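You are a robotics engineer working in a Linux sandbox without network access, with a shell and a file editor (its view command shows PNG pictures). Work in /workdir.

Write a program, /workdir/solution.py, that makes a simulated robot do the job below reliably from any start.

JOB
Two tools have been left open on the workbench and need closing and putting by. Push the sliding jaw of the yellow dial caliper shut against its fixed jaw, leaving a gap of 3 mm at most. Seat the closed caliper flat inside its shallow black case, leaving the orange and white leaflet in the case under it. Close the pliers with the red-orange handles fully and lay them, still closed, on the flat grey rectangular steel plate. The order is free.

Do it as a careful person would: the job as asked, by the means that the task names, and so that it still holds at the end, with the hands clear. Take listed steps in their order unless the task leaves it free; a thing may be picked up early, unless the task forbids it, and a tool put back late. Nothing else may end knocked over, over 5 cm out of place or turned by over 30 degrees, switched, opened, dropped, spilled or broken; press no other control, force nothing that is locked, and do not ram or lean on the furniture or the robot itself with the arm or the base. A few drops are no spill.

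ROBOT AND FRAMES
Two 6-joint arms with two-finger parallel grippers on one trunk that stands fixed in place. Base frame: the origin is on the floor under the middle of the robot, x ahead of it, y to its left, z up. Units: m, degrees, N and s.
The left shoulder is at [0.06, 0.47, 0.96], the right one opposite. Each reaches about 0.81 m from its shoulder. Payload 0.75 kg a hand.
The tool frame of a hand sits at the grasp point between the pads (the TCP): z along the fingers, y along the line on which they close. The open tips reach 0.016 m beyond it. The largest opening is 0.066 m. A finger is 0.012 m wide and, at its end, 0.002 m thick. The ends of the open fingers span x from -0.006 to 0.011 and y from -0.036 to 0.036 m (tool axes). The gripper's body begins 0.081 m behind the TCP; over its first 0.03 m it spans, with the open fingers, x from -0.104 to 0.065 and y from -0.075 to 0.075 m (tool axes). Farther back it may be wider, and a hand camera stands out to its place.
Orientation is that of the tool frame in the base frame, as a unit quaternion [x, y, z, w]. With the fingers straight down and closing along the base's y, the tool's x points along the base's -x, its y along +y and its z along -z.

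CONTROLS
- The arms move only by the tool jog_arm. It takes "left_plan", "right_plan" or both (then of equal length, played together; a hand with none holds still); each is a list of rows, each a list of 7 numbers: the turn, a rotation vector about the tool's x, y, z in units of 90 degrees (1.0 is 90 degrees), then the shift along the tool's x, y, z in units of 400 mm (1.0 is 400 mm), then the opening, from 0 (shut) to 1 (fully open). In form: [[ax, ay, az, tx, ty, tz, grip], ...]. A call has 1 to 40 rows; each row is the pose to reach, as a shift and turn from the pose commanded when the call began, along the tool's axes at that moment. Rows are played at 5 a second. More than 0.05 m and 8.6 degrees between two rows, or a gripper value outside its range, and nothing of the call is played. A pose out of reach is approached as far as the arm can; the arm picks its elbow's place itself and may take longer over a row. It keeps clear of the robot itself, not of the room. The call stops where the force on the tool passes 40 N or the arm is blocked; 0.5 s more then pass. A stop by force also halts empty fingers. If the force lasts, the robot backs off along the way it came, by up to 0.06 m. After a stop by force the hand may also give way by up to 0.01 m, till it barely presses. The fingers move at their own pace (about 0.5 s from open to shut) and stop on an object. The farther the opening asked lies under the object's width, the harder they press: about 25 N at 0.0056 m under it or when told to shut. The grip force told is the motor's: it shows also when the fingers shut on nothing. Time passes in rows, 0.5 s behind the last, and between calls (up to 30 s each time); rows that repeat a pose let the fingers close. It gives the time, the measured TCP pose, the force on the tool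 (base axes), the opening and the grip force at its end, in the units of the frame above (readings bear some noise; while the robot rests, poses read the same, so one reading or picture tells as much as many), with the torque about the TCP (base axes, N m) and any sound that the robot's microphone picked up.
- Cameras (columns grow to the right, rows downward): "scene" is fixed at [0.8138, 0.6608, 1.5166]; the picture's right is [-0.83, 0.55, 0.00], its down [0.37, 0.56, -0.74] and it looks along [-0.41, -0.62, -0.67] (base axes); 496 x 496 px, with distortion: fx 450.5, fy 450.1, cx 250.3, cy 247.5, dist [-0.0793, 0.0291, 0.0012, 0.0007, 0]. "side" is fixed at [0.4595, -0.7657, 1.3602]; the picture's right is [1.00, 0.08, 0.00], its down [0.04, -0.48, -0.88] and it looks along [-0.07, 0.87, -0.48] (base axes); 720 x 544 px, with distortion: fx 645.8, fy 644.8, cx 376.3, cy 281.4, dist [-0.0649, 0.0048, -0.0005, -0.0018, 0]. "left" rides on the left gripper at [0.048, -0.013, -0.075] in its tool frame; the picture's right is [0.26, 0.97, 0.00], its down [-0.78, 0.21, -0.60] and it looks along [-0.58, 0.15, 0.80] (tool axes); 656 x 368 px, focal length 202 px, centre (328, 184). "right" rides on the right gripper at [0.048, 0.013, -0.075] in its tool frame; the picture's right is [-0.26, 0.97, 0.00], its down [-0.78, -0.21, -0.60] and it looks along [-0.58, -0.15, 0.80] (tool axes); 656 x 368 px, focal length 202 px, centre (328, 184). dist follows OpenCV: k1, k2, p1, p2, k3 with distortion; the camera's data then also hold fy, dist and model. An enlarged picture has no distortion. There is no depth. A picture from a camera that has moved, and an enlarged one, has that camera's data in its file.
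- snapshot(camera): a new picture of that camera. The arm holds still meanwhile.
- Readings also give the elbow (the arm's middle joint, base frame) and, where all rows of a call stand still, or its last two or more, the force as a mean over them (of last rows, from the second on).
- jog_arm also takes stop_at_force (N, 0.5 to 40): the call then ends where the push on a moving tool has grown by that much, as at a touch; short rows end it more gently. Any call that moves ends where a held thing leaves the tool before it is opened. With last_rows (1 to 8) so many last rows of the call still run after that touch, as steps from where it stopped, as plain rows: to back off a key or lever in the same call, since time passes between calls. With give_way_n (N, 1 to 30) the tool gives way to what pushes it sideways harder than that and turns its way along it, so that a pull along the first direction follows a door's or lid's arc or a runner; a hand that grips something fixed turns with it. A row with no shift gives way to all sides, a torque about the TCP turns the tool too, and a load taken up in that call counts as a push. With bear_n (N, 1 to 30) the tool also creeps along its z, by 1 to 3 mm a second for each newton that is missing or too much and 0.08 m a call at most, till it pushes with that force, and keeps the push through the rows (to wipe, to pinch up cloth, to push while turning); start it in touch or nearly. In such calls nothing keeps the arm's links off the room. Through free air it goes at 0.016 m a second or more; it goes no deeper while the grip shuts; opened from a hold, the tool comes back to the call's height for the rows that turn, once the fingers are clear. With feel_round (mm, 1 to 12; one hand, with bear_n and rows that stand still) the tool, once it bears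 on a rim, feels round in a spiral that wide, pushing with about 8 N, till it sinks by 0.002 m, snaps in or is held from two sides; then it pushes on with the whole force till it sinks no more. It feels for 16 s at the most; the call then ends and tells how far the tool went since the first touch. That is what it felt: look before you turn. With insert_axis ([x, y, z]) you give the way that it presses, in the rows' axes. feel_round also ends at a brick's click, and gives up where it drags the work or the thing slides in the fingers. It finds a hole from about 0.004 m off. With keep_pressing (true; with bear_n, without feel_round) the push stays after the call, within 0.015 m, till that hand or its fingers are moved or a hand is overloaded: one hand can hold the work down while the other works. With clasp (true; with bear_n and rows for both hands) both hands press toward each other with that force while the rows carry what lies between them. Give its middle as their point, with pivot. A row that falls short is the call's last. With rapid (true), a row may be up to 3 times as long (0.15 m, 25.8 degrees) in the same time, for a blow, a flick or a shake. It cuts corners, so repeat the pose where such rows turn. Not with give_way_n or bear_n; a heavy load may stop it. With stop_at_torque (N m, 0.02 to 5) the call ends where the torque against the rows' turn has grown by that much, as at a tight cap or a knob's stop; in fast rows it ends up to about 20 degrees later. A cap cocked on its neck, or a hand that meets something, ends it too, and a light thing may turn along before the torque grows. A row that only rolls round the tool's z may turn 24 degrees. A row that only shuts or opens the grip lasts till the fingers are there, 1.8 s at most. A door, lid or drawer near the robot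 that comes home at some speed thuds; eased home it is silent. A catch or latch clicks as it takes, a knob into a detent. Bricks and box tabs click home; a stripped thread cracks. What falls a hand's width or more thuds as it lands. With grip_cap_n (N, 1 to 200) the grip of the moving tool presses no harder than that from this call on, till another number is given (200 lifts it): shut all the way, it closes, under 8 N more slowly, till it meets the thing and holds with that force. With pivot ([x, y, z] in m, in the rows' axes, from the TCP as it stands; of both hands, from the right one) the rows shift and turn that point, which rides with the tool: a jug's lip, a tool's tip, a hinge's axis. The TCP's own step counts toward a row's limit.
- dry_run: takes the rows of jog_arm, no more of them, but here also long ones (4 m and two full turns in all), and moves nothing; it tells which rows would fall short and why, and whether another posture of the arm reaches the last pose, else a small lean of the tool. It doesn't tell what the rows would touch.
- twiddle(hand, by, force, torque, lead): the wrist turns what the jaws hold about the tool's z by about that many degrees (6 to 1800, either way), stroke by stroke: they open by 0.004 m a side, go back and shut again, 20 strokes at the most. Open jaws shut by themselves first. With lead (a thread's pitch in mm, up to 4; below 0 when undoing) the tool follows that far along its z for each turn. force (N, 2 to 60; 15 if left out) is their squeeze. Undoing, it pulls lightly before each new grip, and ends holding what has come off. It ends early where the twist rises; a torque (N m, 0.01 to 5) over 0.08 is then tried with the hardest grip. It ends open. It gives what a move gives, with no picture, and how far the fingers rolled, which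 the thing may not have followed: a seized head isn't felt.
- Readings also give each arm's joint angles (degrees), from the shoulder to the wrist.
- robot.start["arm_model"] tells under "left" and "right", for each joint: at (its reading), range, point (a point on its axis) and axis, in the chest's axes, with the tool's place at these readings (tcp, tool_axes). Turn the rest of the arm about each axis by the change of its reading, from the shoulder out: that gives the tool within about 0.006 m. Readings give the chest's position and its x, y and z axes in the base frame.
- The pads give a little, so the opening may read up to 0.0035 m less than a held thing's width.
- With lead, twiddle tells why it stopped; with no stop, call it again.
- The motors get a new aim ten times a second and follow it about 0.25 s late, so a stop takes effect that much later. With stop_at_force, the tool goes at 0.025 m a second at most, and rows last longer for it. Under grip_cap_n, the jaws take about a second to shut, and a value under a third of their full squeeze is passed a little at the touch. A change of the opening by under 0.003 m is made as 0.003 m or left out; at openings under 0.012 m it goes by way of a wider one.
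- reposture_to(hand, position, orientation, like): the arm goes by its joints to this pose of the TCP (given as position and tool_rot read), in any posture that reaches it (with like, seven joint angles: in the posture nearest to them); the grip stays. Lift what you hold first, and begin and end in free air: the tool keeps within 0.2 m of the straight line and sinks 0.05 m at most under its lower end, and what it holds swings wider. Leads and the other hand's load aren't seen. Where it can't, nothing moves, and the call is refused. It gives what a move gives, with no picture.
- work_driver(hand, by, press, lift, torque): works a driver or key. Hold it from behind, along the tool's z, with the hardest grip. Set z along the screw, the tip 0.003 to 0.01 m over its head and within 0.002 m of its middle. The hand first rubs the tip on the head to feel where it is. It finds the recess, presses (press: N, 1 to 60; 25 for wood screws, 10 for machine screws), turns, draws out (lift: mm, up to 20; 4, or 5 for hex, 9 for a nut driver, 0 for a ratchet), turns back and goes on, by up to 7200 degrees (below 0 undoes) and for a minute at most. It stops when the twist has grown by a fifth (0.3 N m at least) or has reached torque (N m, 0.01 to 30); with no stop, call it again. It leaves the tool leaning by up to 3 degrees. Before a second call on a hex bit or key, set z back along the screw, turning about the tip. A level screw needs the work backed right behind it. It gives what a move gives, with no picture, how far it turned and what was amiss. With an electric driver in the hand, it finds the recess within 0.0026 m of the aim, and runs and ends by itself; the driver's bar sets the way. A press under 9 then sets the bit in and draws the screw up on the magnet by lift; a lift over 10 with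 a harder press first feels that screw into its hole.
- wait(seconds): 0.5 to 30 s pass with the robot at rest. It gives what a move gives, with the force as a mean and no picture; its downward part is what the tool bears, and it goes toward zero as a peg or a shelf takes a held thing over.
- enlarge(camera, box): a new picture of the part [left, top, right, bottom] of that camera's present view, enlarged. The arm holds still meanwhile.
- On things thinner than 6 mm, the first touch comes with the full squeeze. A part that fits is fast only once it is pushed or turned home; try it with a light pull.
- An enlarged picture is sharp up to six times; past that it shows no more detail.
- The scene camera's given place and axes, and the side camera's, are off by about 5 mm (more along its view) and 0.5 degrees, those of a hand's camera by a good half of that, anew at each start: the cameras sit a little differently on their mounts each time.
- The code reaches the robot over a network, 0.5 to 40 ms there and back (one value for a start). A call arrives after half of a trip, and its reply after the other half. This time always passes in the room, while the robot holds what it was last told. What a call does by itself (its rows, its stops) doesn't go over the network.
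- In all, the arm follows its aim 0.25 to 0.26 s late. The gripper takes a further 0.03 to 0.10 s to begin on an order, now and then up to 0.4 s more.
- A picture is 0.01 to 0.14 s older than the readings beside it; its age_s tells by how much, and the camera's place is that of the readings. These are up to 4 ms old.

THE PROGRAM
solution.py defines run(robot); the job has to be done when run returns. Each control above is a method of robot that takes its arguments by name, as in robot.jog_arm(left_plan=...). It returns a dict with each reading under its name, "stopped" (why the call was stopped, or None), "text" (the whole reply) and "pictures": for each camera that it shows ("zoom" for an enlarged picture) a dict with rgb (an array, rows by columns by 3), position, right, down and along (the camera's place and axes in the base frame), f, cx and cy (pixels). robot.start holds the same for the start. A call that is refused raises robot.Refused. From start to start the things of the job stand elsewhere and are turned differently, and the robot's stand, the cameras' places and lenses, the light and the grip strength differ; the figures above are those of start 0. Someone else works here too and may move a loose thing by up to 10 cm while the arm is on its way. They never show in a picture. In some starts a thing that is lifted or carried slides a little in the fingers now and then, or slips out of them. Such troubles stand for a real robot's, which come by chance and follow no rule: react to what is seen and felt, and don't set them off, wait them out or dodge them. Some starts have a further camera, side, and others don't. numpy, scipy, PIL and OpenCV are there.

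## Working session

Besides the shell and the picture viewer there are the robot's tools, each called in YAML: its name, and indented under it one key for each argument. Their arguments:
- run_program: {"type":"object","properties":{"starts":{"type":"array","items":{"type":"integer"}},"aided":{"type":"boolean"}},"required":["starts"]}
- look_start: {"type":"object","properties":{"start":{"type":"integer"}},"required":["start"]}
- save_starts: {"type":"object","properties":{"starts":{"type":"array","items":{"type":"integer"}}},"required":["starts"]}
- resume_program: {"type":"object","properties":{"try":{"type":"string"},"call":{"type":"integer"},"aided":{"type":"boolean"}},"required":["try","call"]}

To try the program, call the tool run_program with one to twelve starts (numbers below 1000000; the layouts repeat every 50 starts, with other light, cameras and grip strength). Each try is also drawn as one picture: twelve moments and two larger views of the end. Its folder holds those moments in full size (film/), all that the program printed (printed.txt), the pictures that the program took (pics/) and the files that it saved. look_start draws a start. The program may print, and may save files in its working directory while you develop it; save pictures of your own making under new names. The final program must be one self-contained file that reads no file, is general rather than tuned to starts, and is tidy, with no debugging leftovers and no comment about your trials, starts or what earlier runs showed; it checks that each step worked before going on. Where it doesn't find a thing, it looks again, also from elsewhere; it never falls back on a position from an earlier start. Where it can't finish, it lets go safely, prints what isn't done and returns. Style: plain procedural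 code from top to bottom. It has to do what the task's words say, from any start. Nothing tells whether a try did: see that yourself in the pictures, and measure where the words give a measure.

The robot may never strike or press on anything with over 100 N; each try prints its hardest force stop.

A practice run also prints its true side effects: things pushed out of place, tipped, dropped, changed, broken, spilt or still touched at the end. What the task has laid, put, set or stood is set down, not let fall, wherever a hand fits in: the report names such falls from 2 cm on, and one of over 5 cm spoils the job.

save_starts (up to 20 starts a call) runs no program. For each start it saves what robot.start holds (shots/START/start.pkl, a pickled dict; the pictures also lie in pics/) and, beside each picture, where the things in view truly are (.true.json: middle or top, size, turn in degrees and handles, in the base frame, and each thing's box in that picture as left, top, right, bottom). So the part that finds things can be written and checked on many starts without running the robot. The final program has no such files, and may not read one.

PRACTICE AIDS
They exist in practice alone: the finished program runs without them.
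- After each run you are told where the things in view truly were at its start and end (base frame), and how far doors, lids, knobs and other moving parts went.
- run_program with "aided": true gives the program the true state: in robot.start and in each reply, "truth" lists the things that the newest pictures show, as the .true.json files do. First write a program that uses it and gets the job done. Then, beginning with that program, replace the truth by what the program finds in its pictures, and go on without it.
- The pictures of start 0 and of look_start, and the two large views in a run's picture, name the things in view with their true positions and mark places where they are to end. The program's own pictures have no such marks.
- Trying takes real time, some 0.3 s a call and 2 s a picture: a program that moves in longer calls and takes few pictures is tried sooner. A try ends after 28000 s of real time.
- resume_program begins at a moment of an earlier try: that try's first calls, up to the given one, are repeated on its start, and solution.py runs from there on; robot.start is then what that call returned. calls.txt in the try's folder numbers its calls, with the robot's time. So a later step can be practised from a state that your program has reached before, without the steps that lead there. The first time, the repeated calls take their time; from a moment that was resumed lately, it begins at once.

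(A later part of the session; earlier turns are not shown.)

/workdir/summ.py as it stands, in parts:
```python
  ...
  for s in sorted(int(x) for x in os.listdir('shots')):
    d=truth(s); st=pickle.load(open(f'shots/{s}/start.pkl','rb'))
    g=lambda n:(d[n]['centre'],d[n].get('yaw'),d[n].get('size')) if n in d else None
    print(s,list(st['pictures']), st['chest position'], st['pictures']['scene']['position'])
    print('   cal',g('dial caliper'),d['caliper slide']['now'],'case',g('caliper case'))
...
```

```bash
cd /workdir; mkdir -p v; cat > mont.py <<'E'
import pickle,cv2,numpy as np,sys
def load(s): return pickle.load(open(f'shots/{s}/start.pkl','rb'))
for k in range(0,40,12):
    ims=[]
    for s in range(k,min(k+12,40)):
        im=load(s)['pictures']['scene']['rgb'][:,:,::-1].copy()
        im=cv2.resize(im,(496,496))
        cv2.putText(im,str(s),(5,25),0,0.9,(0,255,255),2); ims.append(im)
    while len(ims)%4: ims.append(ims[0]*0)
    cv2.imwrite(f'v/scene{k}.png',np.vstack([np.hstack(ims[i:i+4]) for i in range(0,len(ims),4)]))
for s in range(40):
    p=load(s)['pictures']
    print(s,[(c,p[c]['rgb'].shape[:2],p[c]['f']) for c in p], p['side']['position'])
E
python3 mont.py
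```

```text
0 [('scene', (496, 496), 450.5), ('right', (368, 656), 202.2), ('left', (368, 656), 202.2), ('side', (544, 720), 645.8)] [ 0.4595 -0.7657  1.3602]
1 [('scene', (496, 496), 483.0), ('right', (368, 656), 202.2), ('left', (368, 656), 202.2), ('side', (544, 720), 648.0)] [ 0.9784 -0.6323  1.2663]
2 [('scene', (496, 496), 413.0), ('right', (368, 656), 202.2), ('left', (368, 656), 202.2), ('side', (544, 720), 629.2)] [ 0.4558 -0.7939  1.3324]
3 [('scene', (496, 496), 381.6), ('right', (368, 656), 202.2), ('left', (368, 656), 202.2), ('side', (544, 720), 707.0)] [ 0.2897 -1.1305  1.3536]
4 [('scene', (496, 496), 389.3), ('right', (368, 656), 202.2), ('left', (368, 656), 202.2), ('side', (544, 720), 622.4)] [0.3501 0.8493 1.2829]
5 [('scene', (496, 496), 433.4), ('right', (368, 656), 202.2), ('left', (368, 656), 202.2), ('side', (544, 720), 609.7)] [0.0772 0.8768 1.1476]
6 [('scene', (496, 496), 402.8), ('right', (368, 656), 202.2), ('left', (368, 656), 202.2), ('side', (544, 720), 649.5)] [0.859  0.8099 1.2758]
7 [('scene', (496, 496), 445.0), ('right', (368, 656), 202.2), ('left', (368, 656), 202.2), ('side', (544, 720), 667.6)] [0.807  0.7858 1.2233]
8 [('scene', (496, 496), 574.3), ('right', (368, 656), 202.2), ('left', (368, 656), 202.2), ('side', (544, 720), 627.3)] [ 0.8061 -0.6275  1.2986]
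9 [('scene', (496, 496), 505.5), ('right', (368, 656), 202.2), ('left', (368, 656), 202.2), ('side', (544, 720), 637.5)] [0.4428 0.8285 1.3461]
10 [('scene', (496, 496), 406.6), ('right', (368, 656), 202.2), ('left', (368, 656), 202.2), ('side', (544, 720), 688.7)] [ 0.5098 -0.806   1.2848]
11 [('scene', (496, 496), 402.2), ('right', (368, 656), 202.2), ('left', (368, 656), 202.2), ('side', (544, 720), 594.1)] [0.6525 0.7701 1.3349]
12 [('scene', (496, 496), 400.1), ('right', (368, 656), 202.2), ('left', (368, 656), 202.2), ('side', (544, 720), 612.5)] [0.572  0.8736 1.17  ]
13 [('scene', (496, 496), 406.6), ('right', (368, 656), 202.2), ('left', (368, 656), 202.2), ('side', (544, 720), 707.0)] [ 0.7734 -1.0767  1.4357]
14 [('scene', (496, 496), 455.4), ('right', (368, 656), 202.2), ('left', (368, 656), 202.2), ('side', (544, 720), 678.4)] [0.4713 0.9226 1.1625]
15 [('scene', (496, 496), 442.1), ('right', (368, 656), 202.2), ('left', (368, 656), 202.2), ('side', (544, 720), 596.4)] [ 0.966  -0.6067  1.3068]
16 [('scene', (496, 496), 476.8), ('right', (368, 656), 202.2), ('left', (368, 656), 202.2), ('side', (544, 720), 578.1)] [-0.1796  0.6239  1.2486]
17 [('scene', (496, 496), 564.2), ('right', (368, 656), 202.2), ('left', (368, 656), 202.2), ('side', (544, 720), 684.2)] [0.7227 0.8893 1.2127]
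18 [('scene', (496, 496), 436.3), ('right', (368, 656), 202.2), ('left', (368, 656), 202.2), ('side', (544, 720), 580.1)] [-0.2827  0.4998  1.2837]
19 [('scene', (496, 496), 607.0), ('right', (368, 656), 202.2), ('left', (368, 656), 202.2), ('side', (544, 720), 629.8)] [ 0.7952 -0.7065  1.324 ]
20 [('scene', (496, 496), 492.1), ('right', (368, 656), 202.2), ('left', (368, 656), 202.2), ('side', (544, 720), 654.0)] [0.4443 0.901  1.3398]
21 [('scene', (496, 496), 412.6), ('right', (368, 656), 202.2), ('left', (368, 656), 202.2), ('side', (544, 720), 623.8)] [0.6958 0.794  1.1937]
22 [('scene', (496, 496), 421.9), ('right', (368, 656), 202.2), ('left', (368, 656), 202.2), ('side', (544, 720), 629.0)] [-0.2361  0.5018  1.2286]
23 [('scene', (496, 496), 400.1), ('right', (368, 656), 202.2), ('left', (368, 656), 202.2), ('side', (544, 720), 548.5)] [0.4257 0.842  1.3153]
24 [('scene', (496, 496), 377.4), ('right', (368, 656), 202.2), ('left', (368, 656), 202.2), ('side', (544, 720), 681.3)] [0.8851 0.7607 1.2165]
25 [('scene', (496, 496), 464.8), ('right', (368, 656), 202.2), ('left', (368, 656), 202.2), ('side', (544, 720), 620.7)] [ 0.8091 -0.6678  1.1744]
26 [('scene', (496, 496), 386.2), ('right', (368, 656), 202.2), ('left', (368, 656), 202.2), ('side', (544, 720), 688.1)] [0.8317 0.7542 1.1463]
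27 [('scene', (496, 496), 406.1), ('right', (368, 656), 202.2), ('left', (368, 656), 202.2), ('side', (544, 720), 684.2)] [ 0.4794 -0.841   1.2626]
28 [('scene', (496, 496), 461.4), ('right', (368, 656), 202.2), ('left', (368, 656), 202.2), ('side', (544, 720), 707.0)] [ 0.7922 -0.9557  1.4799]
29 [('scene', (496, 496), 439.3), ('right', (368, 656), 202.2), ('left', (368, 656), 202.2), ('side', (544, 720), 665.3)] [ 0.5009 -0.8045  1.279 ]
30 [('scene', (496, 496), 378.5), ('right', (368, 656), 202.2), ('left', (368, 656), 202.2), ('side', (544, 720), 611.4)] [0.231  0.9078 1.1949]
31 [('scene', (496, 496), 448.2), ('right', (368, 656), 202.2), ('left', (368, 656), 202.2), ('side', (544, 720), 660.1)] [-0.3127  0.5155  1.3317]
32 [('scene', (496, 496), 366.1), ('right', (368, 656), 202.2), ('left', (368, 656), 202.2), ('side', (544, 720), 615.7)] [0.9153 0.7086 1.3507]
33 [('scene', (496, 496), 426.3), ('right', (368, 656), 202.2), ('left', (368, 656), 202.2), ('side', (544, 720), 588.2)] [ 0.9291 -0.7085  1.3079]
34 [('scene', (496, 496), 448.1), ('right', (368, 656), 202.2), ('left', (368, 656), 202.2), ('side', (544, 720), 595.2)] [ 0.6054 -0.8094  1.3393]
35 [('scene', (496, 496), 423.2), ('right', (368, 656), 202.2), ('left', (368, 656), 202.2), ('side', (544, 720), 620.4)] [0.078  0.8036 1.2255]
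36 [('scene', (496, 496), 406.1), ('right', (368, 656), 202.2), ('left', (368, 656), 202.2), ('side', (544, 720), 621.8)] [0.136  0.8799 1.1742]
37 [('scene', (496, 496), 477.0), ('right', (368, 656), 202.2), ('left', (368, 656), 202.2), ('side', (544, 720), 627.7)] [ 0.5078 -0.7542  1.3011]
38 [('scene', (496, 496), 374.8), ('right', (368, 656), 202.2), ('left', (368, 656), 202.2), ('side', (544, 720), 605.3)] [0.2412 0.8676 1.3578]
39 [('scene', (496, 496), 375.5), ('right', (368, 656), 202.2), ('left', (368, 656), 202.2), ('side', (544, 720), 707.0)] [ 0.6614 -1.1249  1.2847]
```

View /workdir/v/scene0.png

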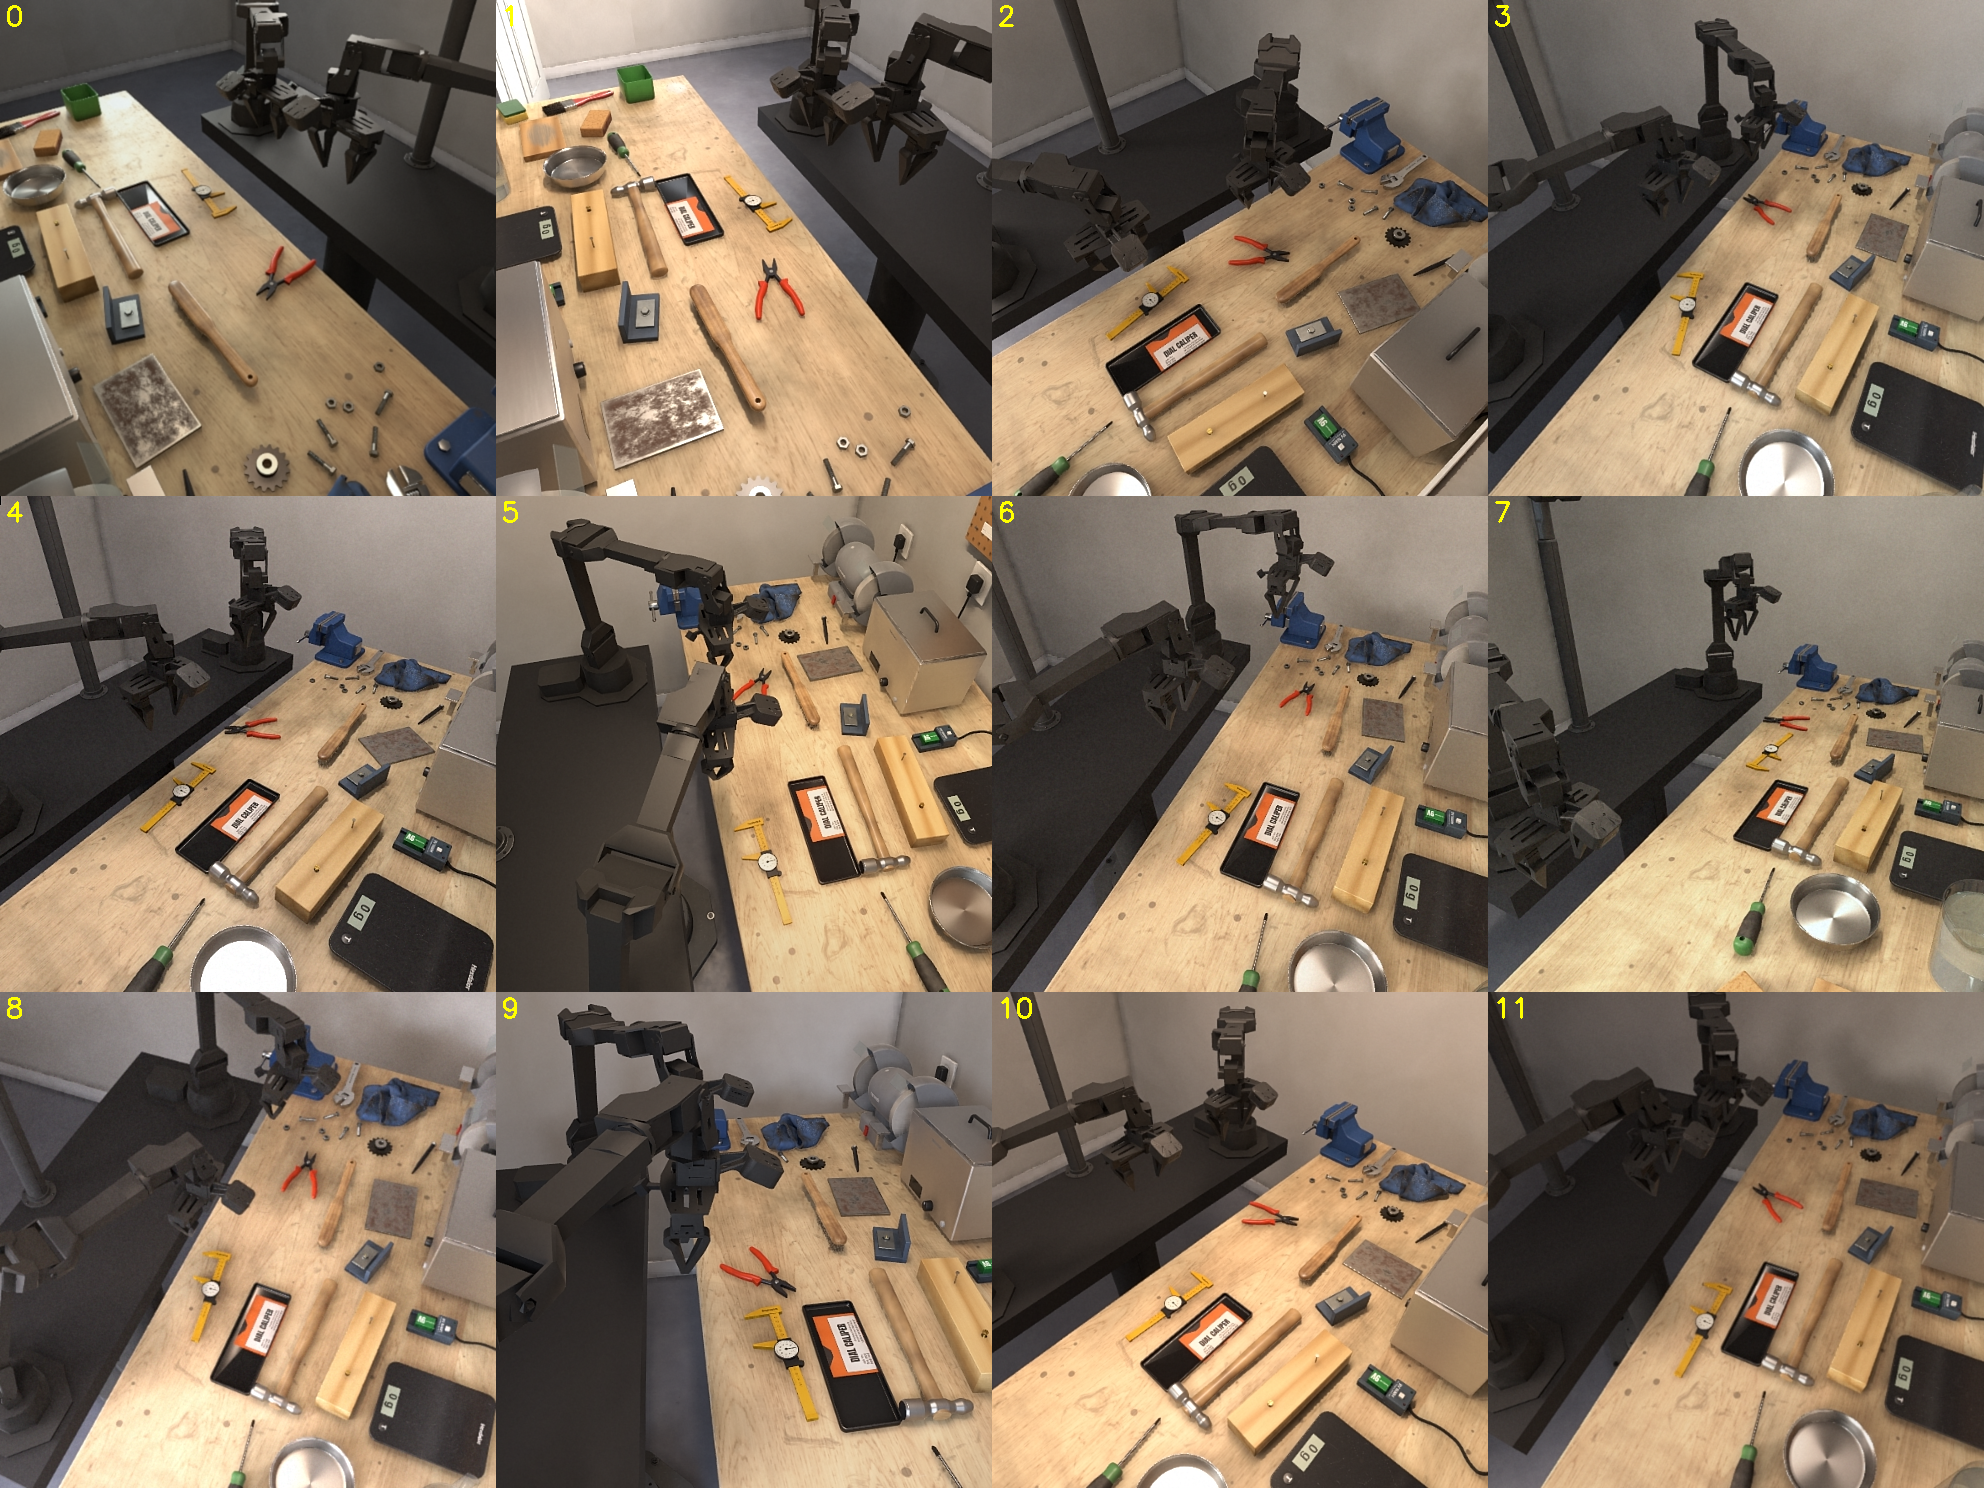

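View /workdir/v/scene12.png

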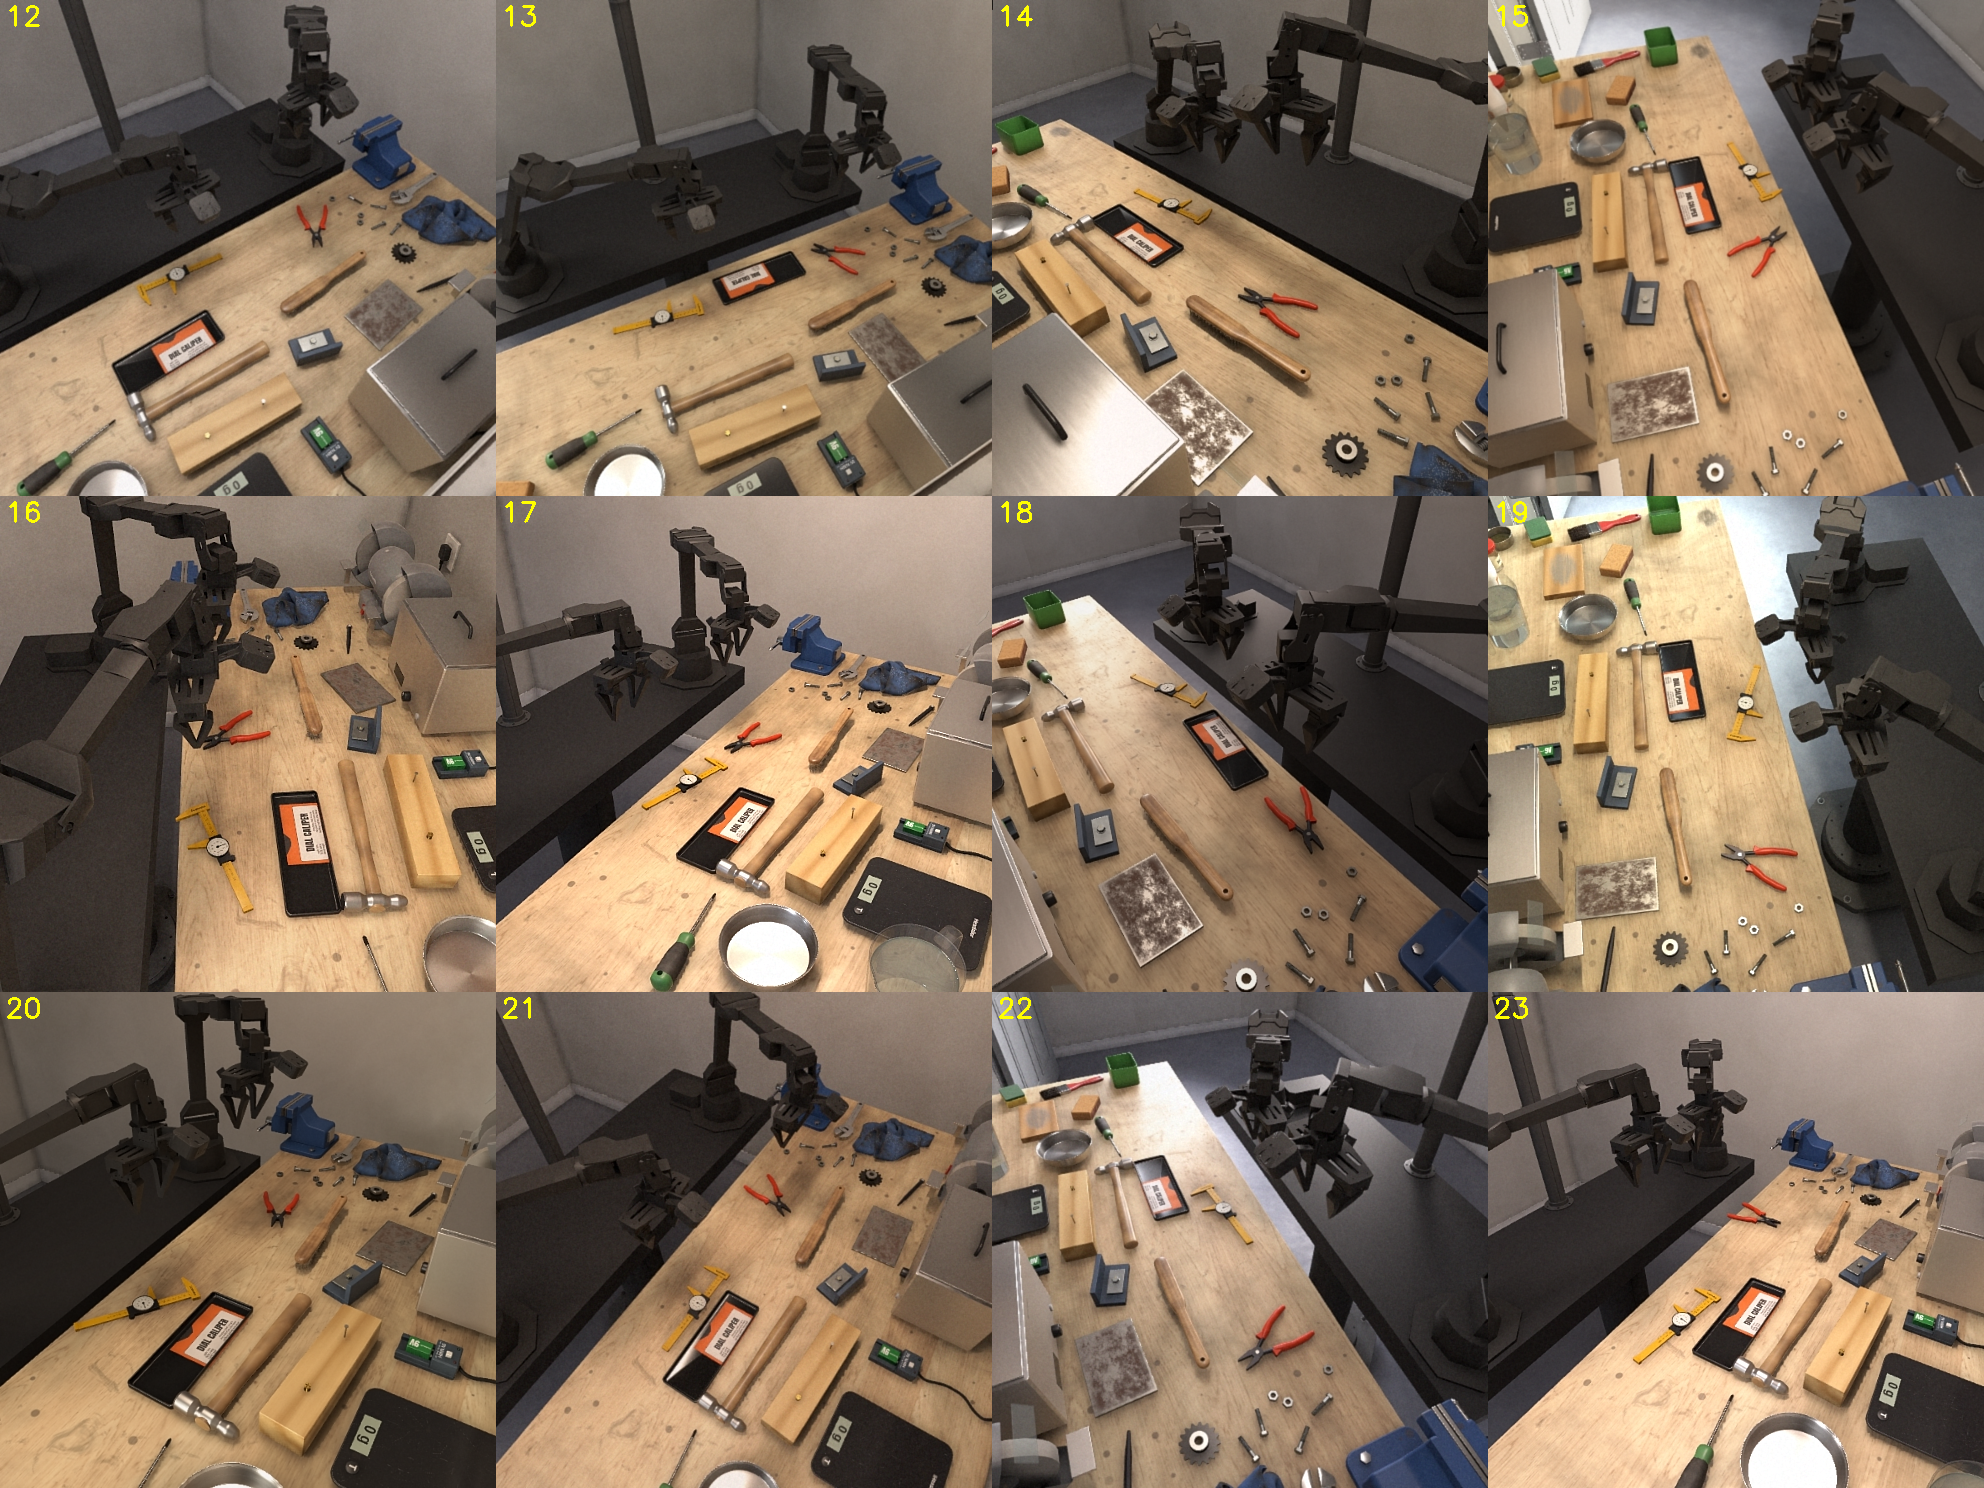

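```bash
cd /workdir; cat > solution.py <<'E'
import numpy as np, pickle, cv2
from scipy.spatial.transform import Rotation as Rot

def pose(r,h):
    return np.array(r[h+'_position']), Rot.from_quat(r[h+'_tool_rot']).as_matrix()
def rows_to(p0,R0,p1,R1,g,step=0.03,ang=7):
    d=R0.T@(p1-p0); w=Rot.from_matrix(R0.T@R1).as_rotvec(degrees=True)
    n=int(max(1,np.ceil(np.linalg.norm(d)/step),np.ceil(np.linalg.norm(w)/ang)))
    return [list(w*k/n/90)+list(d*k/n/0.4)+[g] for k in range(1,n+1)]
def down(yaw):
    return Rot.from_euler('z',yaw,degrees=True).as_matrix()@np.diag([-1.,1,-1])
def proj(c,P):
    d=np.asarray(P)-c['position']; z=d@c['along']
    return np.array([c['cx']+c['f']*(d@c['right'])/z,c['cy']+c['f']*(d@c['down'])/z])
def run(robot):
    log=[]
    r=robot.start
    T={t['name']:t for t in r['truth']} if isinstance(r['truth'],list) else r['truth']
    print(list(T))
    def go(h,p,R,g=1):
        nonlocal r
        p0,R0=pose(r,h)
        r=robot.jog_arm(**{h+'_plan':rows_to(p0,R0,np.array(p),R,g)})
        p1,R1=pose(r,h)
        print(h,'err',np.round(p1-p,4),np.round(Rot.from_matrix(R1@R.T).as_rotvec(degrees=True),2),r['stopped'],list(r['pictures']),r[h+'_wrist_force'])
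        log.append(('go',r))
    def zoom(c,cam,P,half):
        u=proj(cam,P)
        z=robot.enlarge(camera=c,box=[int(u[0]-half),int(u[1]-half),int(u[0]+half),int(u[1]+half)])
        print(z['text'][:300],{k:(v.shape if k=='rgb' else v) for k,v in z['pictures']['zoom'].items()})
        log.append(('zoom',z))
    zoom('side',r['pictures']['side'],T['dial caliper']['centre'],70)
    zoom('side',r['pictures']['side'],T['pliers']['centre'],60)
    zoom('scene',r['pictures']['scene'],T['dial caliper']['centre'],50)
    c=np.array(T['dial caliper']['centre'])
    go('right',c+[-0.03,0,0.08],down(0))
    print(r['text'])
    s=robot.snapshot(camera='right'); log.append(('snap',s)); print(s['text'], list(s))
    z=robot.enlarge(camera='right',box=[0,0,656,368]); log.append(('zoom',z)); print({k:(v.shape if k=='rgb' else v) for k,v in z['pictures']['zoom'].items()})
    zoom('right',s['pictures']['right'],c,150)
    c=np.array(T['pliers']['centre'])
    go('left',c+[-0.03,0.02,0.08],down(0))
    s=robot.snapshot(camera='left'); log.append(('snap',s))
    zoom('left',s['pictures']['left'],c+[0,0.02,0],120)
    go('left',c+[-0.03,0.02,0.08],down(0),0)
    s=robot.snapshot(camera='left'); log.append(('snap',s))
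    pickle.dump(log,open('log.pkl','wb'))
E
```

```text
(no output)
```

run_program:
  starts: [0]
  aided: true

```text
start 0: the program ran to its end; ended at 5 s after 12 calls; force stops 0; side effects: none; picture: runs/003_start0/film.png
truly, at the start (base frame, m): caliper slide middle [0.403, -0.165, 0.866], slid to 0.06 (shut 0.0, open 0.135); dial caliper middle [0.388, -0.175, 0.863], turned -95.0 degrees; caliper case top [0.544, -0.169, 0.864], turned -90.0 degrees; pliers handle middle [0.395, 0.182, 0.866], turned to 30.0 degrees (shut 0.0, open 32.0); pliers middle [0.416, 0.151, 0.866], turned 38.0 degrees; steel plate middle [0.756, 0.279, 0.863], turned 93.0 degrees; dial needle middle [0.408, -0.167, 0.873], turned to 2160.0 degrees (shut 0.0, open 360.0); instruction leaflet middle [0.552, -0.136, 0.864], its own corners [[0.59, -0.2, 0.864], [0.59, -0.073, 0.864], [0.514, -0.073, 0.864], [0.514, -0.2, 0.865]], 100% lying open; caliper case middle [0.544, -0.169, 0.865], turned -90.0 degrees; big nut middle [0.4, 0.43, 0.864], turned -50.0 degrees; wire brush middle [0.606, 0.22, 0.88], turned -88.0 degrees; big nut middle [0.51, 0.435, 0.864], turned -90.0 degrees; long bolt middle [0.442, 0.481, 0.865], turned 20.0 degrees; big nut middle [0.492, 0.455, 0.864], turned -70.0 degrees; hammer middle [0.648, -0.14, 0.876], turned -93.0 degrees; long bolt middle [0.548, 0.468, 0.865], turned -98.0 degrees
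truly, at the end (base frame, m): caliper slide middle [0.403, -0.165, 0.866], slid to 0.06 (shut 0.0, open 0.135); dial caliper middle [0.388, -0.175, 0.863], turned -95.0 degrees; caliper case top [0.544, -0.169, 0.864], turned -90.0 degrees; pliers handle middle [0.395, 0.182, 0.866], turned to 30.0 degrees (shut 0.0, open 32.0); pliers middle [0.416, 0.151, 0.866], turned 38.0 degrees; steel plate middle [0.756, 0.279, 0.863], turned 93.0 degrees; dial needle middle [0.408, -0.167, 0.873], turned to 2160.0 degrees (shut 0.0, open 360.0); caliper case middle [0.544, -0.169, 0.865], turned -90.0 degrees; instruction leaflet middle [0.552, -0.136, 0.864], its own corners [[0.59, -0.2, 0.864], [0.59, -0.073, 0.864], [0.514, -0.073, 0.864], [0.514, -0.2, 0.865]], 100% lying open; wire brush middle [0.606, 0.22, 0.88], turned -88.0 degrees; big nut middle [0.4, 0.43, 0.864], turned -50.0 degrees; hammer middle [0.648, -0.14, 0.876], turned -93.0 degrees; big nut middle [0.51, 0.435, 0.864], turned -90.0 degrees; big nut middle [0.492, 0.455, 0.864], turned -70.0 degrees; long bolt middle [0.442, 0.481, 0.865], turned 20.0 degrees; bracket bolt middle [0.707, 0.102, 0.882], turned to 0.0 degrees (shut 0.0, open 200.0)
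truly, parts that move: caliper slide slides from 0 (shut) to 135 (open) mm: 60 at the start, 60 to 60 on the way, 60 at the end; pliers handle turns from 0 (shut) to 32 (open) degrees: 30 at the start, 30 to 30 on the way, 30 at the end; dial needle turns from 0 (shut) to 360 (open) degrees: 2160 at the start, 2160 to 2160 on the way, 2160 at the end; right workbench drawer slides from 0 (shut) to 544 (open) mm: 0 at the start, 0 to 0 on the way, 0 at the end; started screw turns from 0 (shut) to 1656 (open) degrees: 0 at the start, 0 to 0 on the way, 0 at the end; left workbench drawer slides from 0 (shut) to 544 (open) mm: 0 at the start, 0 to 0 on the way, 0 at the end; bracket bolt turns from 0 (shut) to 200 (open) degrees: 0 at the start, 0 to 0 on the way, 0 at the end
'position': array([ 0.4595, -0.7657,  1.3602]), 'right': array([0.997 , 0.0774, 0.    ]), 'down': array([ 0.0373, -0.4809, -0.876 ]), 'along': array([-0.0678,  0.8734, -0.4823]), 'f': 2932.0, 'cx': 283.7, 'cy': 302.2, 'age_s': 0.112, 'rgb': (546, 720, 3)}
4.91 times; it has an f, cx and cy of its own {'position': array([0.8138, 0.6608, 1.5166]), 'right': array([-0.8333,  0.5528,  0.    ]), 'down': array([ 0.3728,  0.5619, -0.7385]), 'along': array([-0.4082, -0.6154, -0.6743]), 'f': 2210.7, 'cx': 462.5, 'cy': 537.8, 'age_s': 0.119, 'rgb': (496, 496, 3)}
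right err [-0.0007  0.0019 -0.0065] [-0.8   0.92  0.11] None [] [10.2, 12.1, 0.3]
time: 1.9
left_position: [0.3042, 0.1805, 1.0877]
left_tool_rot: [0.0, 1.0, 0.004, -0.005]
left_wrist_force: [0.1, -1.6, 0.6]
left_moment: [-0.03, -0.09, 0.03]
left_opening: 0.0659
left_gripper_force: 0.0
left_joint angles: [49.7, 4.6, 0.0, 79.1, 0.2, 97.1, 49.8]
left_elbow: [0.114, 0.4062, 1.2541]
right_position: [0.3573, -0.1731, 0.9365]
right_tool_rot: [-0.001, 1.0, -0.007, -0.008]
right_wrist_force: [10.2, 12.1, 0.3]
right_moment: [-0.33, 0.22, 0.01]
right_opening: 0.0659
right_gripper_force: 0.1
right_joint angles: [44.9, 16.0, 0.0, 92.6, 0.1, 72.6, 44.8]
right_elbow: [0.159, -0.3709, 1.2321]
right joints allow a turn about the tool's z of: [130.0, -220.0]
chest position: [0.0001, -0.0, 0.96]
chest axes: [[1.0, 0.0, 0.0], [0.0, 1.0, 0.0], [0.0, 0.0, 1.0]]
taken ['stopped', 'text', 'taken', 'truth', 'pictures']
{'position': array([ 0.3108, -0.16  ,  1.011 ]), 'right': array([ 0.2535,  0.9672, -0.0156]), 'down': array([ 0.7864, -0.1967,  0.5856]), 'along': array([ 0.5633, -0.1607, -0.8105]), 'f': 202.2, 'cx': 328.0, 'cy': 184.0, 'age_s': 0.116, 'rgb': (368, 656, 3)}
1.23 times; it has an f, cx and cy of its own {'position': array([ 0.3108, -0.16  ,  1.0109]), 'right': array([ 0.2534,  0.9673, -0.0155]), 'down': array([ 0.7865, -0.1967,  0.5855]), 'along': array([ 0.5632, -0.1605, -0.8106]), 'f': 248.0, 'cx': 318.2, 'cy': 219.6, 'age_s': 0.092, 'rgb': (368, 656, 3)}
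left err [ 0.0002 -0.0001  0.0059] [-0.11  0.11  0.  ] None [] [-4.1, 3.3, 2.3]
1.53 times; it has an f, cx and cy of its own {'position': array([0.3392, 0.1577, 1.0266]), 'right': array([-2.559e-01,  9.667e-01, -7.000e-04]), 'down': array([0.7767, 0.206 , 0.5953]), 'along': array([ 0.5756,  0.1518, -0.8035]), 'f': 310.0, 'cx': 340.3, 'cy': 243.8, 'age_s': 0.117, 'rgb': (368, 656, 3)}
left err [ 0.002  -0.0008  0.0012] [-0.34 -0.34  0.  ] None [] [1.4, -2.5, 6.3]
```

```bash
cd /workdir; ls runs/003_start0 runs/003_start0/pics; cat runs/003_start0/calls.txt; head -c 2500 runs/003_start0/printed.txt; cat > mk.py <<'E'
import cv2,sys,numpy as np
def mont(files,out,cols=2,w=None):
    ims=[cv2.imread(f) if isinstance(f,str) else f for f in files]
    if w: ims=[cv2.resize(i,(w,int(i.shape[0]*w/i.shape[1])),interpolation=cv2.INTER_AREA if w<i.shape[1] else cv2.INTER_CUBIC) for i in ims]
    W=max(i.shape[1] for i in ims)
    rows=[]
    for k in range(0,len(ims),cols):
        H=max(i.shape[0] for i in ims[k:k+cols])
        row=np.zeros((H,W*cols,3),np.uint8)
        for j,i in enumerate(ims[k:k+cols]): row[:i.shape[0],j*W:j*W+i.shape[1]]=i
        rows.append(row)
    cv2.imwrite(out,np.vstack(rows))
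if __name__=='__main__':
    mont(sys.argv[3:],sys.argv[1],int(sys.argv[2]))
E
python3 mk.py v/a.png 2 $(ls runs/003_start0/pics/*.png | grep -v 000_)
```

```text
runs/003_start0:
calls.txt
film
film.png
log.pkl
pics
printed.txt
solution.py

runs/003_start0/pics:
000_left.json
000_left.png
000_right.json
000_right.png
000_scene.json
000_scene.png
000_side.json
000_side.png
001_zoom.json
001_zoom.png
002_zoom.json
002_zoom.png
003_zoom.json
003_zoom.png
005_right.json
005_right.png
006_zoom.json
006_zoom.png
007_zoom.json
007_zoom.png
009_left.json
009_left.png
010_zoom.json
010_zoom.png
012_left.json
012_left.png
1 0.0 s enlarge
2 0.1 s enlarge
3 0.1 s enlarge
4 1.9 s jog_arm
5 1.9 s snapshot
6 2.0 s enlarge
7 2.0 s enlarge
8 3.7 s jog_arm
9 3.7 s snapshot
10 3.8 s enlarge
11 4.5 s jog_arm
12 4.5 s snapshot
['caliper slide', 'dial caliper', 'caliper case', 'pliers handle', 'pliers', 'steel plate', 'dial needle', 'instruction leaflet', 'big nut', 'wire brush', 'long bolt', 'hammer']
3.86 times; it has an f, cx and cy of its own {'position': array([ 0.4595, -0.7657,  1.3602]), 'right': array([0.997 , 0.0774, 0.    ]), 'down': array([ 0.0373, -0.4809, -0.876 ]), 'along': array([-0.0678,  0.8734, -0.4823]), 'f': 2491.7, 'cx': 446.1, 'cy': -215.0, 'age_s': 0.116, 'rgb': (546, 720, 3)}
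4.54 times; it has an f, cx and cy of its own {'position': array([ 0.4595, -0.7657,  1.3602]), 'right': array([0.997 , 0.0774, 0.    ]), 'down': array([ 0.0373, -0.4809, -0.876 ]), 'along': array([-0.0678,  0.8734, -0.4823]), 'f': 2932.0, 'cx': 283.7, 'cy': 302.2, 'age_s': 0.112, 'rgb': (546, 720, 3)}
4.91 times; it has an f, cx and cy of its own {'position': array([0.8138, 0.6608, 1.5166]), 'right': array([-0.8333,  0.5528,  0.    ]), 'down': array([ 0.3728,  0.5619, -0.7385]), 'along': array([-0.4082, -0.6154, -0.6743]), 'f': 2210.7, 'cx': 462.5, 'cy': 537.8, 'age_s': 0.119, 'rgb': (496, 496, 3)}
right err [-0.0007  0.0019 -0.0065] [-0.8   0.92  0.11] None [] [10.2, 12.1, 0.3]
time: 1.9
left_position: [0.3042, 0.1805, 1.0877]
left_tool_rot: [0.0, 1.0, 0.004, -0.005]
left_wrist_force: [0.1, -1.6, 0.6]
left_moment: [-0.03, -0.09, 0.03]
left_opening: 0.0659
left_gripper_force: 0.0
left_joint angles: [49.7, 4.6, 0.0, 79.1, 0.2, 97.1, 49.8]
left_elbow: [0.114, 0.4062, 1.2541]
right_position: [0.3573, -0.1731, 0.9365]
right_tool_rot: [-0.001, 1.0, -0.007, -0.008]
right_wrist_force: [10.2, 12.1, 0.3]
right_moment: [-0.33, 0.22, 0.01]
right_opening: 0.0659
right_gripper_force: 0.1
right_joint angles: [44.9, 16.0, 0.0, 92.6, 0.1, 72.6, 44.8]
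right_elbow: [0.159, -0.3709, 1.2321]
right joints allow a turn about the tool's z of: [130.0, -220.0]
chest position: [0.0001, -0.0, 0.96]
chest axes: [[1.0, 0.0, 0.0], [0.0, 1.0, 0.0], [0.0, 0.0, 1.0]]
taken ['stopped', 'text', 'taken', 'truth', 'pictures']
{'position': array([ 0.3108, -0.16  ,  1.011 ]), 'right': array([ 0.2535,  0.9672, -0.0156]), 'down': array([ 0.7864, -0.1967,  0.5856]), 'along': array([ 0.5633, -0.1607, -0.8105]), 'f': 202.2, 'cx': 328.0, 'cy': 184.0, 'age_s': 0.116, 'rgb': (368, 656, 3)}
1.23 times; it has an f, cx and cy of its own {'position': array([ 0.3108, -0.16  ,  1.0109]), 'right': array([ 0.2534,  0.9673, -0.0155]), 'down': array([ 0.7865, -0.1967,  0.5855]), 'along': array([ 0.5632, -0.1605, -0.8106]), 'f': 248.0, 'cx
```

View /workdir/v/a.png

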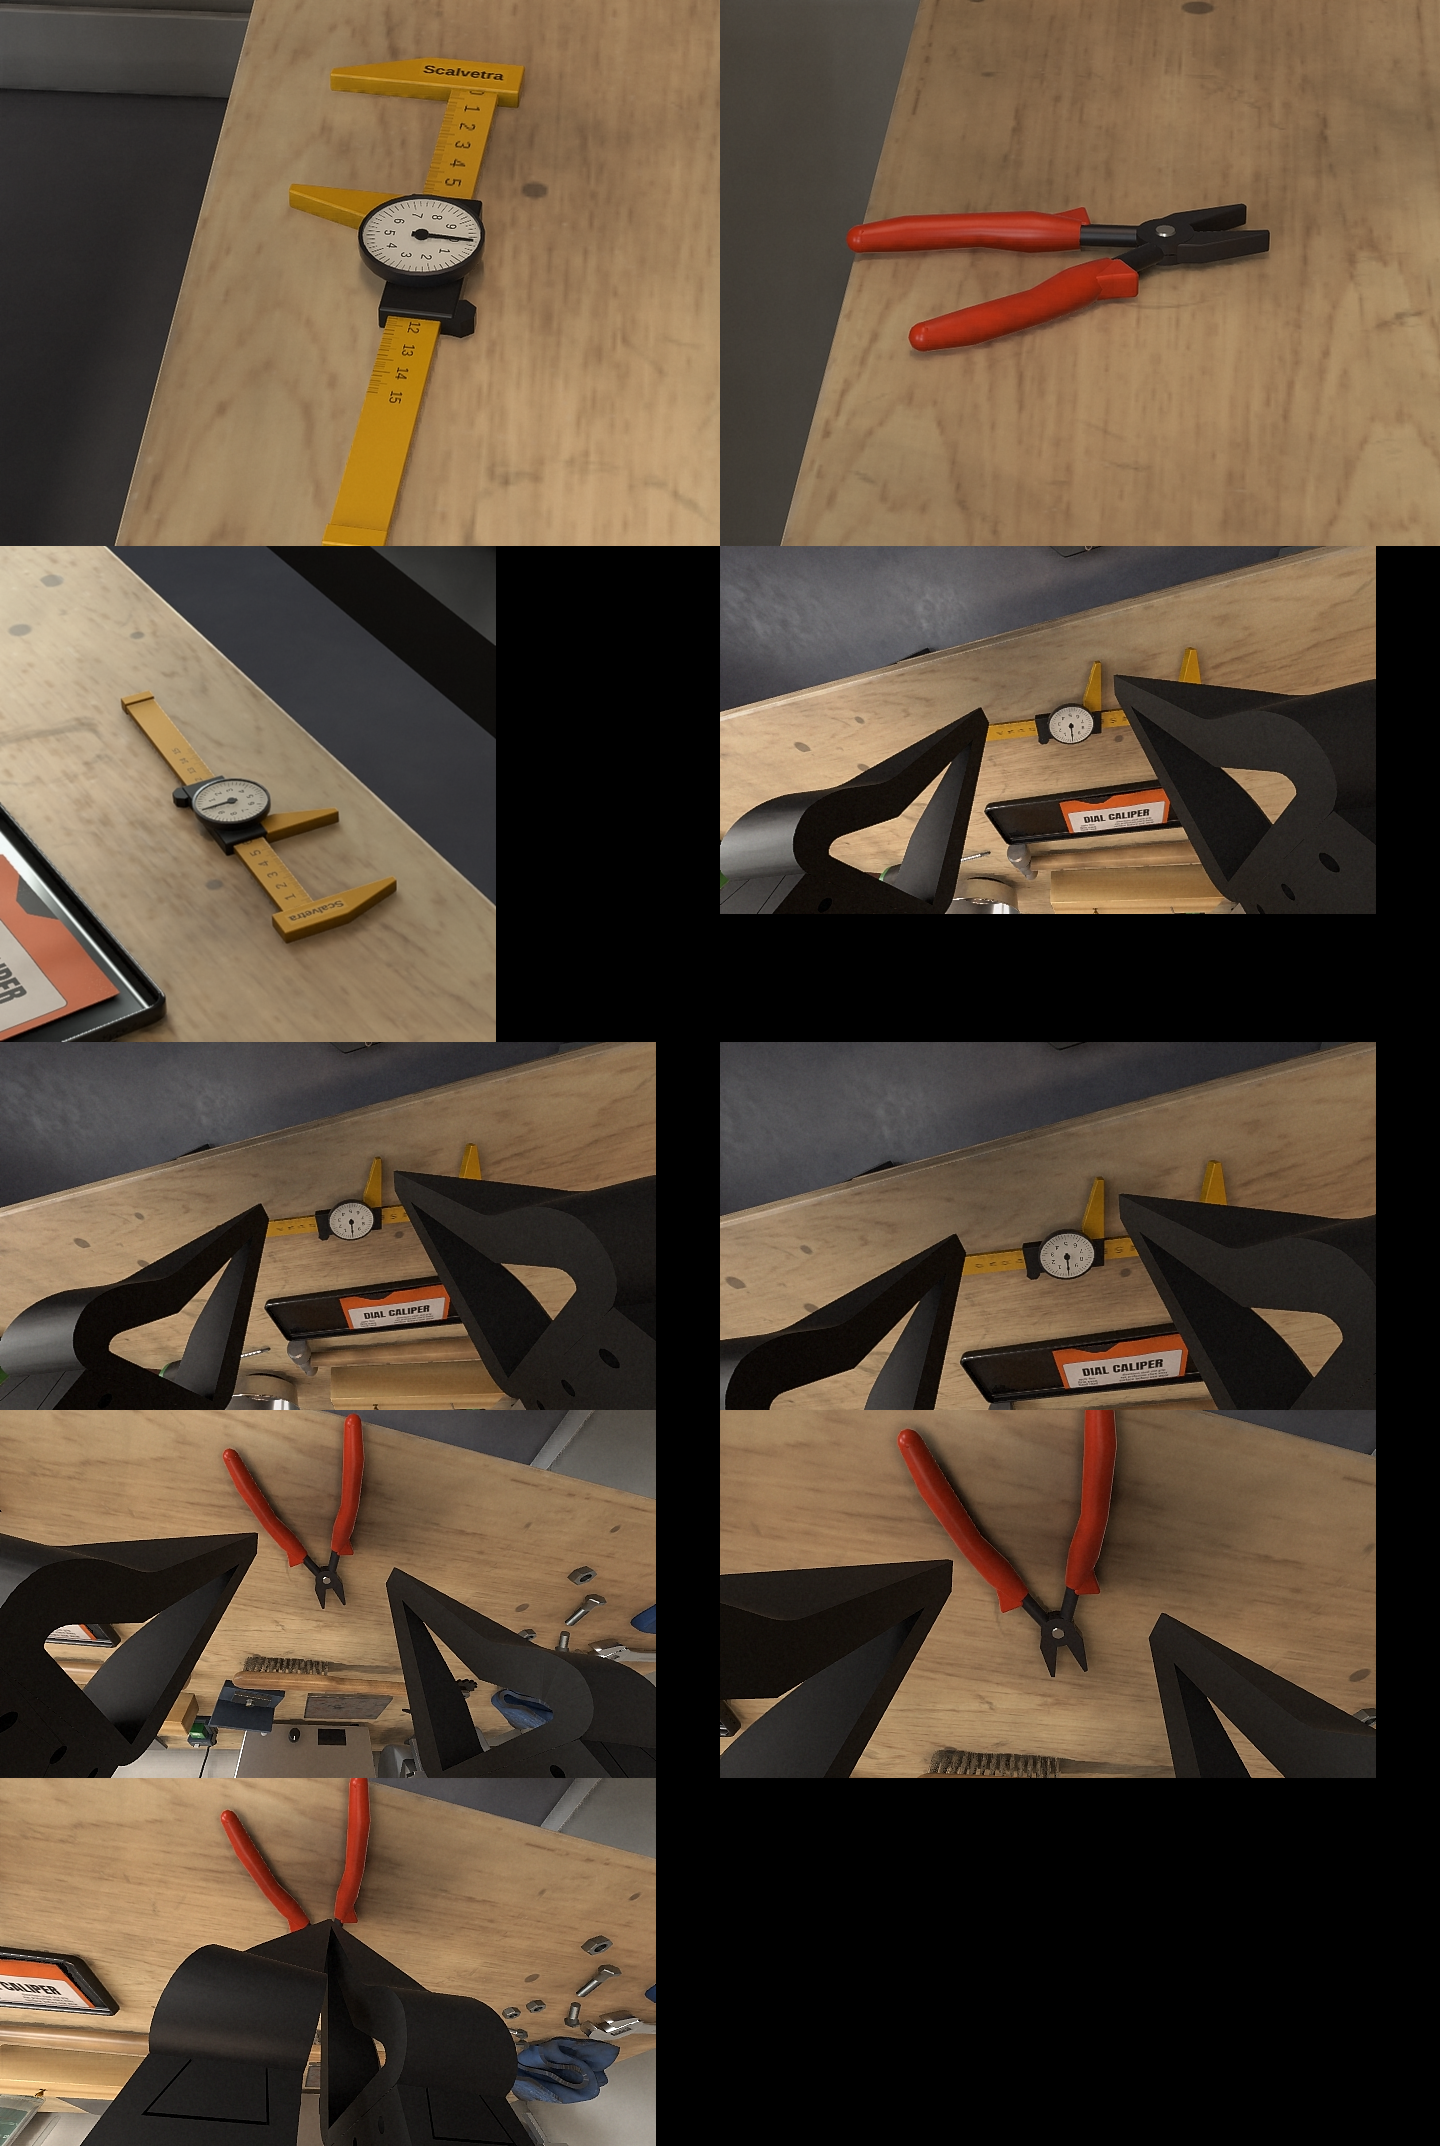

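```bash
cd /workdir; cat > rect.py <<'E'
import numpy as np,cv2,pickle
def proj(c,P):
    d=np.asarray(P,float)-c['position']; z=d@c['along']
    x=(d@c['right'])/z; y=(d@c['down'])/z
    if 'dist' in c:
        k1,k2,p1,p2,k3=c['dist']; r2=x*x+y*y; k=1+k1*r2+k2*r2**2+k3*r2**3
        x,y=x*k+2*p1*x*y+p2*(r2+2*x*x), y*k+p1*(r2+2*y*y)+2*p2*x*y
    return np.stack([c['cx']+c['f']*x,c['cy']+c.get('fy',c['f'])*y],-1)
def rect(c,o,yaw,z,ur,vr,res,grid=0.01):
    a=np.radians(yaw); e1=np.array([np.cos(a),np.sin(a),0]); e2=np.array([-np.sin(a),np.cos(a),0])
    u=np.arange(ur[0],ur[1],res); v=np.arange(vr[1],vr[0],-res)
    U,V=np.meshgrid(u,v); P=np.array([o[0],o[1],z])+U[...,None]*e1+V[...,None]*e2
    uv=proj(c,P).astype(np.float32)
    im=cv2.remap(c['rgb'][:,:,::-1].copy(),uv[...,0],uv[...,1],cv2.INTER_CUBIC)
    if grid:
        ov=im.copy()
        for g in np.arange(np.ceil(ur[0]/grid),ur[1]/grid):
            x=int(round((g*grid-ur[0])/res)); cv2.line(ov,(x,0),(x,im.shape[0]),(255,255,0),1); cv2.putText(im,str(int(round(g*grid*1000))),(x+2,12),0,0.4,(255,255,255),1)
        for g in np.arange(np.ceil(vr[0]/grid),vr[1]/grid):
            y=int(round((vr[1]-g*grid)/res)); cv2.line(ov,(0,y),(im.shape[1],y),(255,255,0),1); cv2.putText(im,str(int(round(g*grid*1000))),(2,y-2),0,0.4,(255,255,255),1)
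        im=cv2.addWeighted(im,0.7,ov,0.3,0)
    return im
E
python3 -c "
from rect import *
L=pickle.load(open('runs/003_start0/log.pkl','rb'))
a=rect(L[0][1]['pictures']['zoom'],[0.388,-0.175],-95,0.867,(-0.13,0.13),(-0.05,0.05),0.00018)
b=rect(L[2][1]['pictures']['zoom'],[0.388,-0.175],-95,0.867,(-0.13,0.13),(-0.05,0.05),0.00018)
c=rect(L[1][1]['pictures']['zoom'],[0.444,0.18],23,0.869,(-0.15,0.11),(-0.06,0.06),0.00018)
cv2.imwrite('v/a.png',np.vstack([a,b,c[:,:a.shape[1]]]))
"
```

```text
(no output)
```

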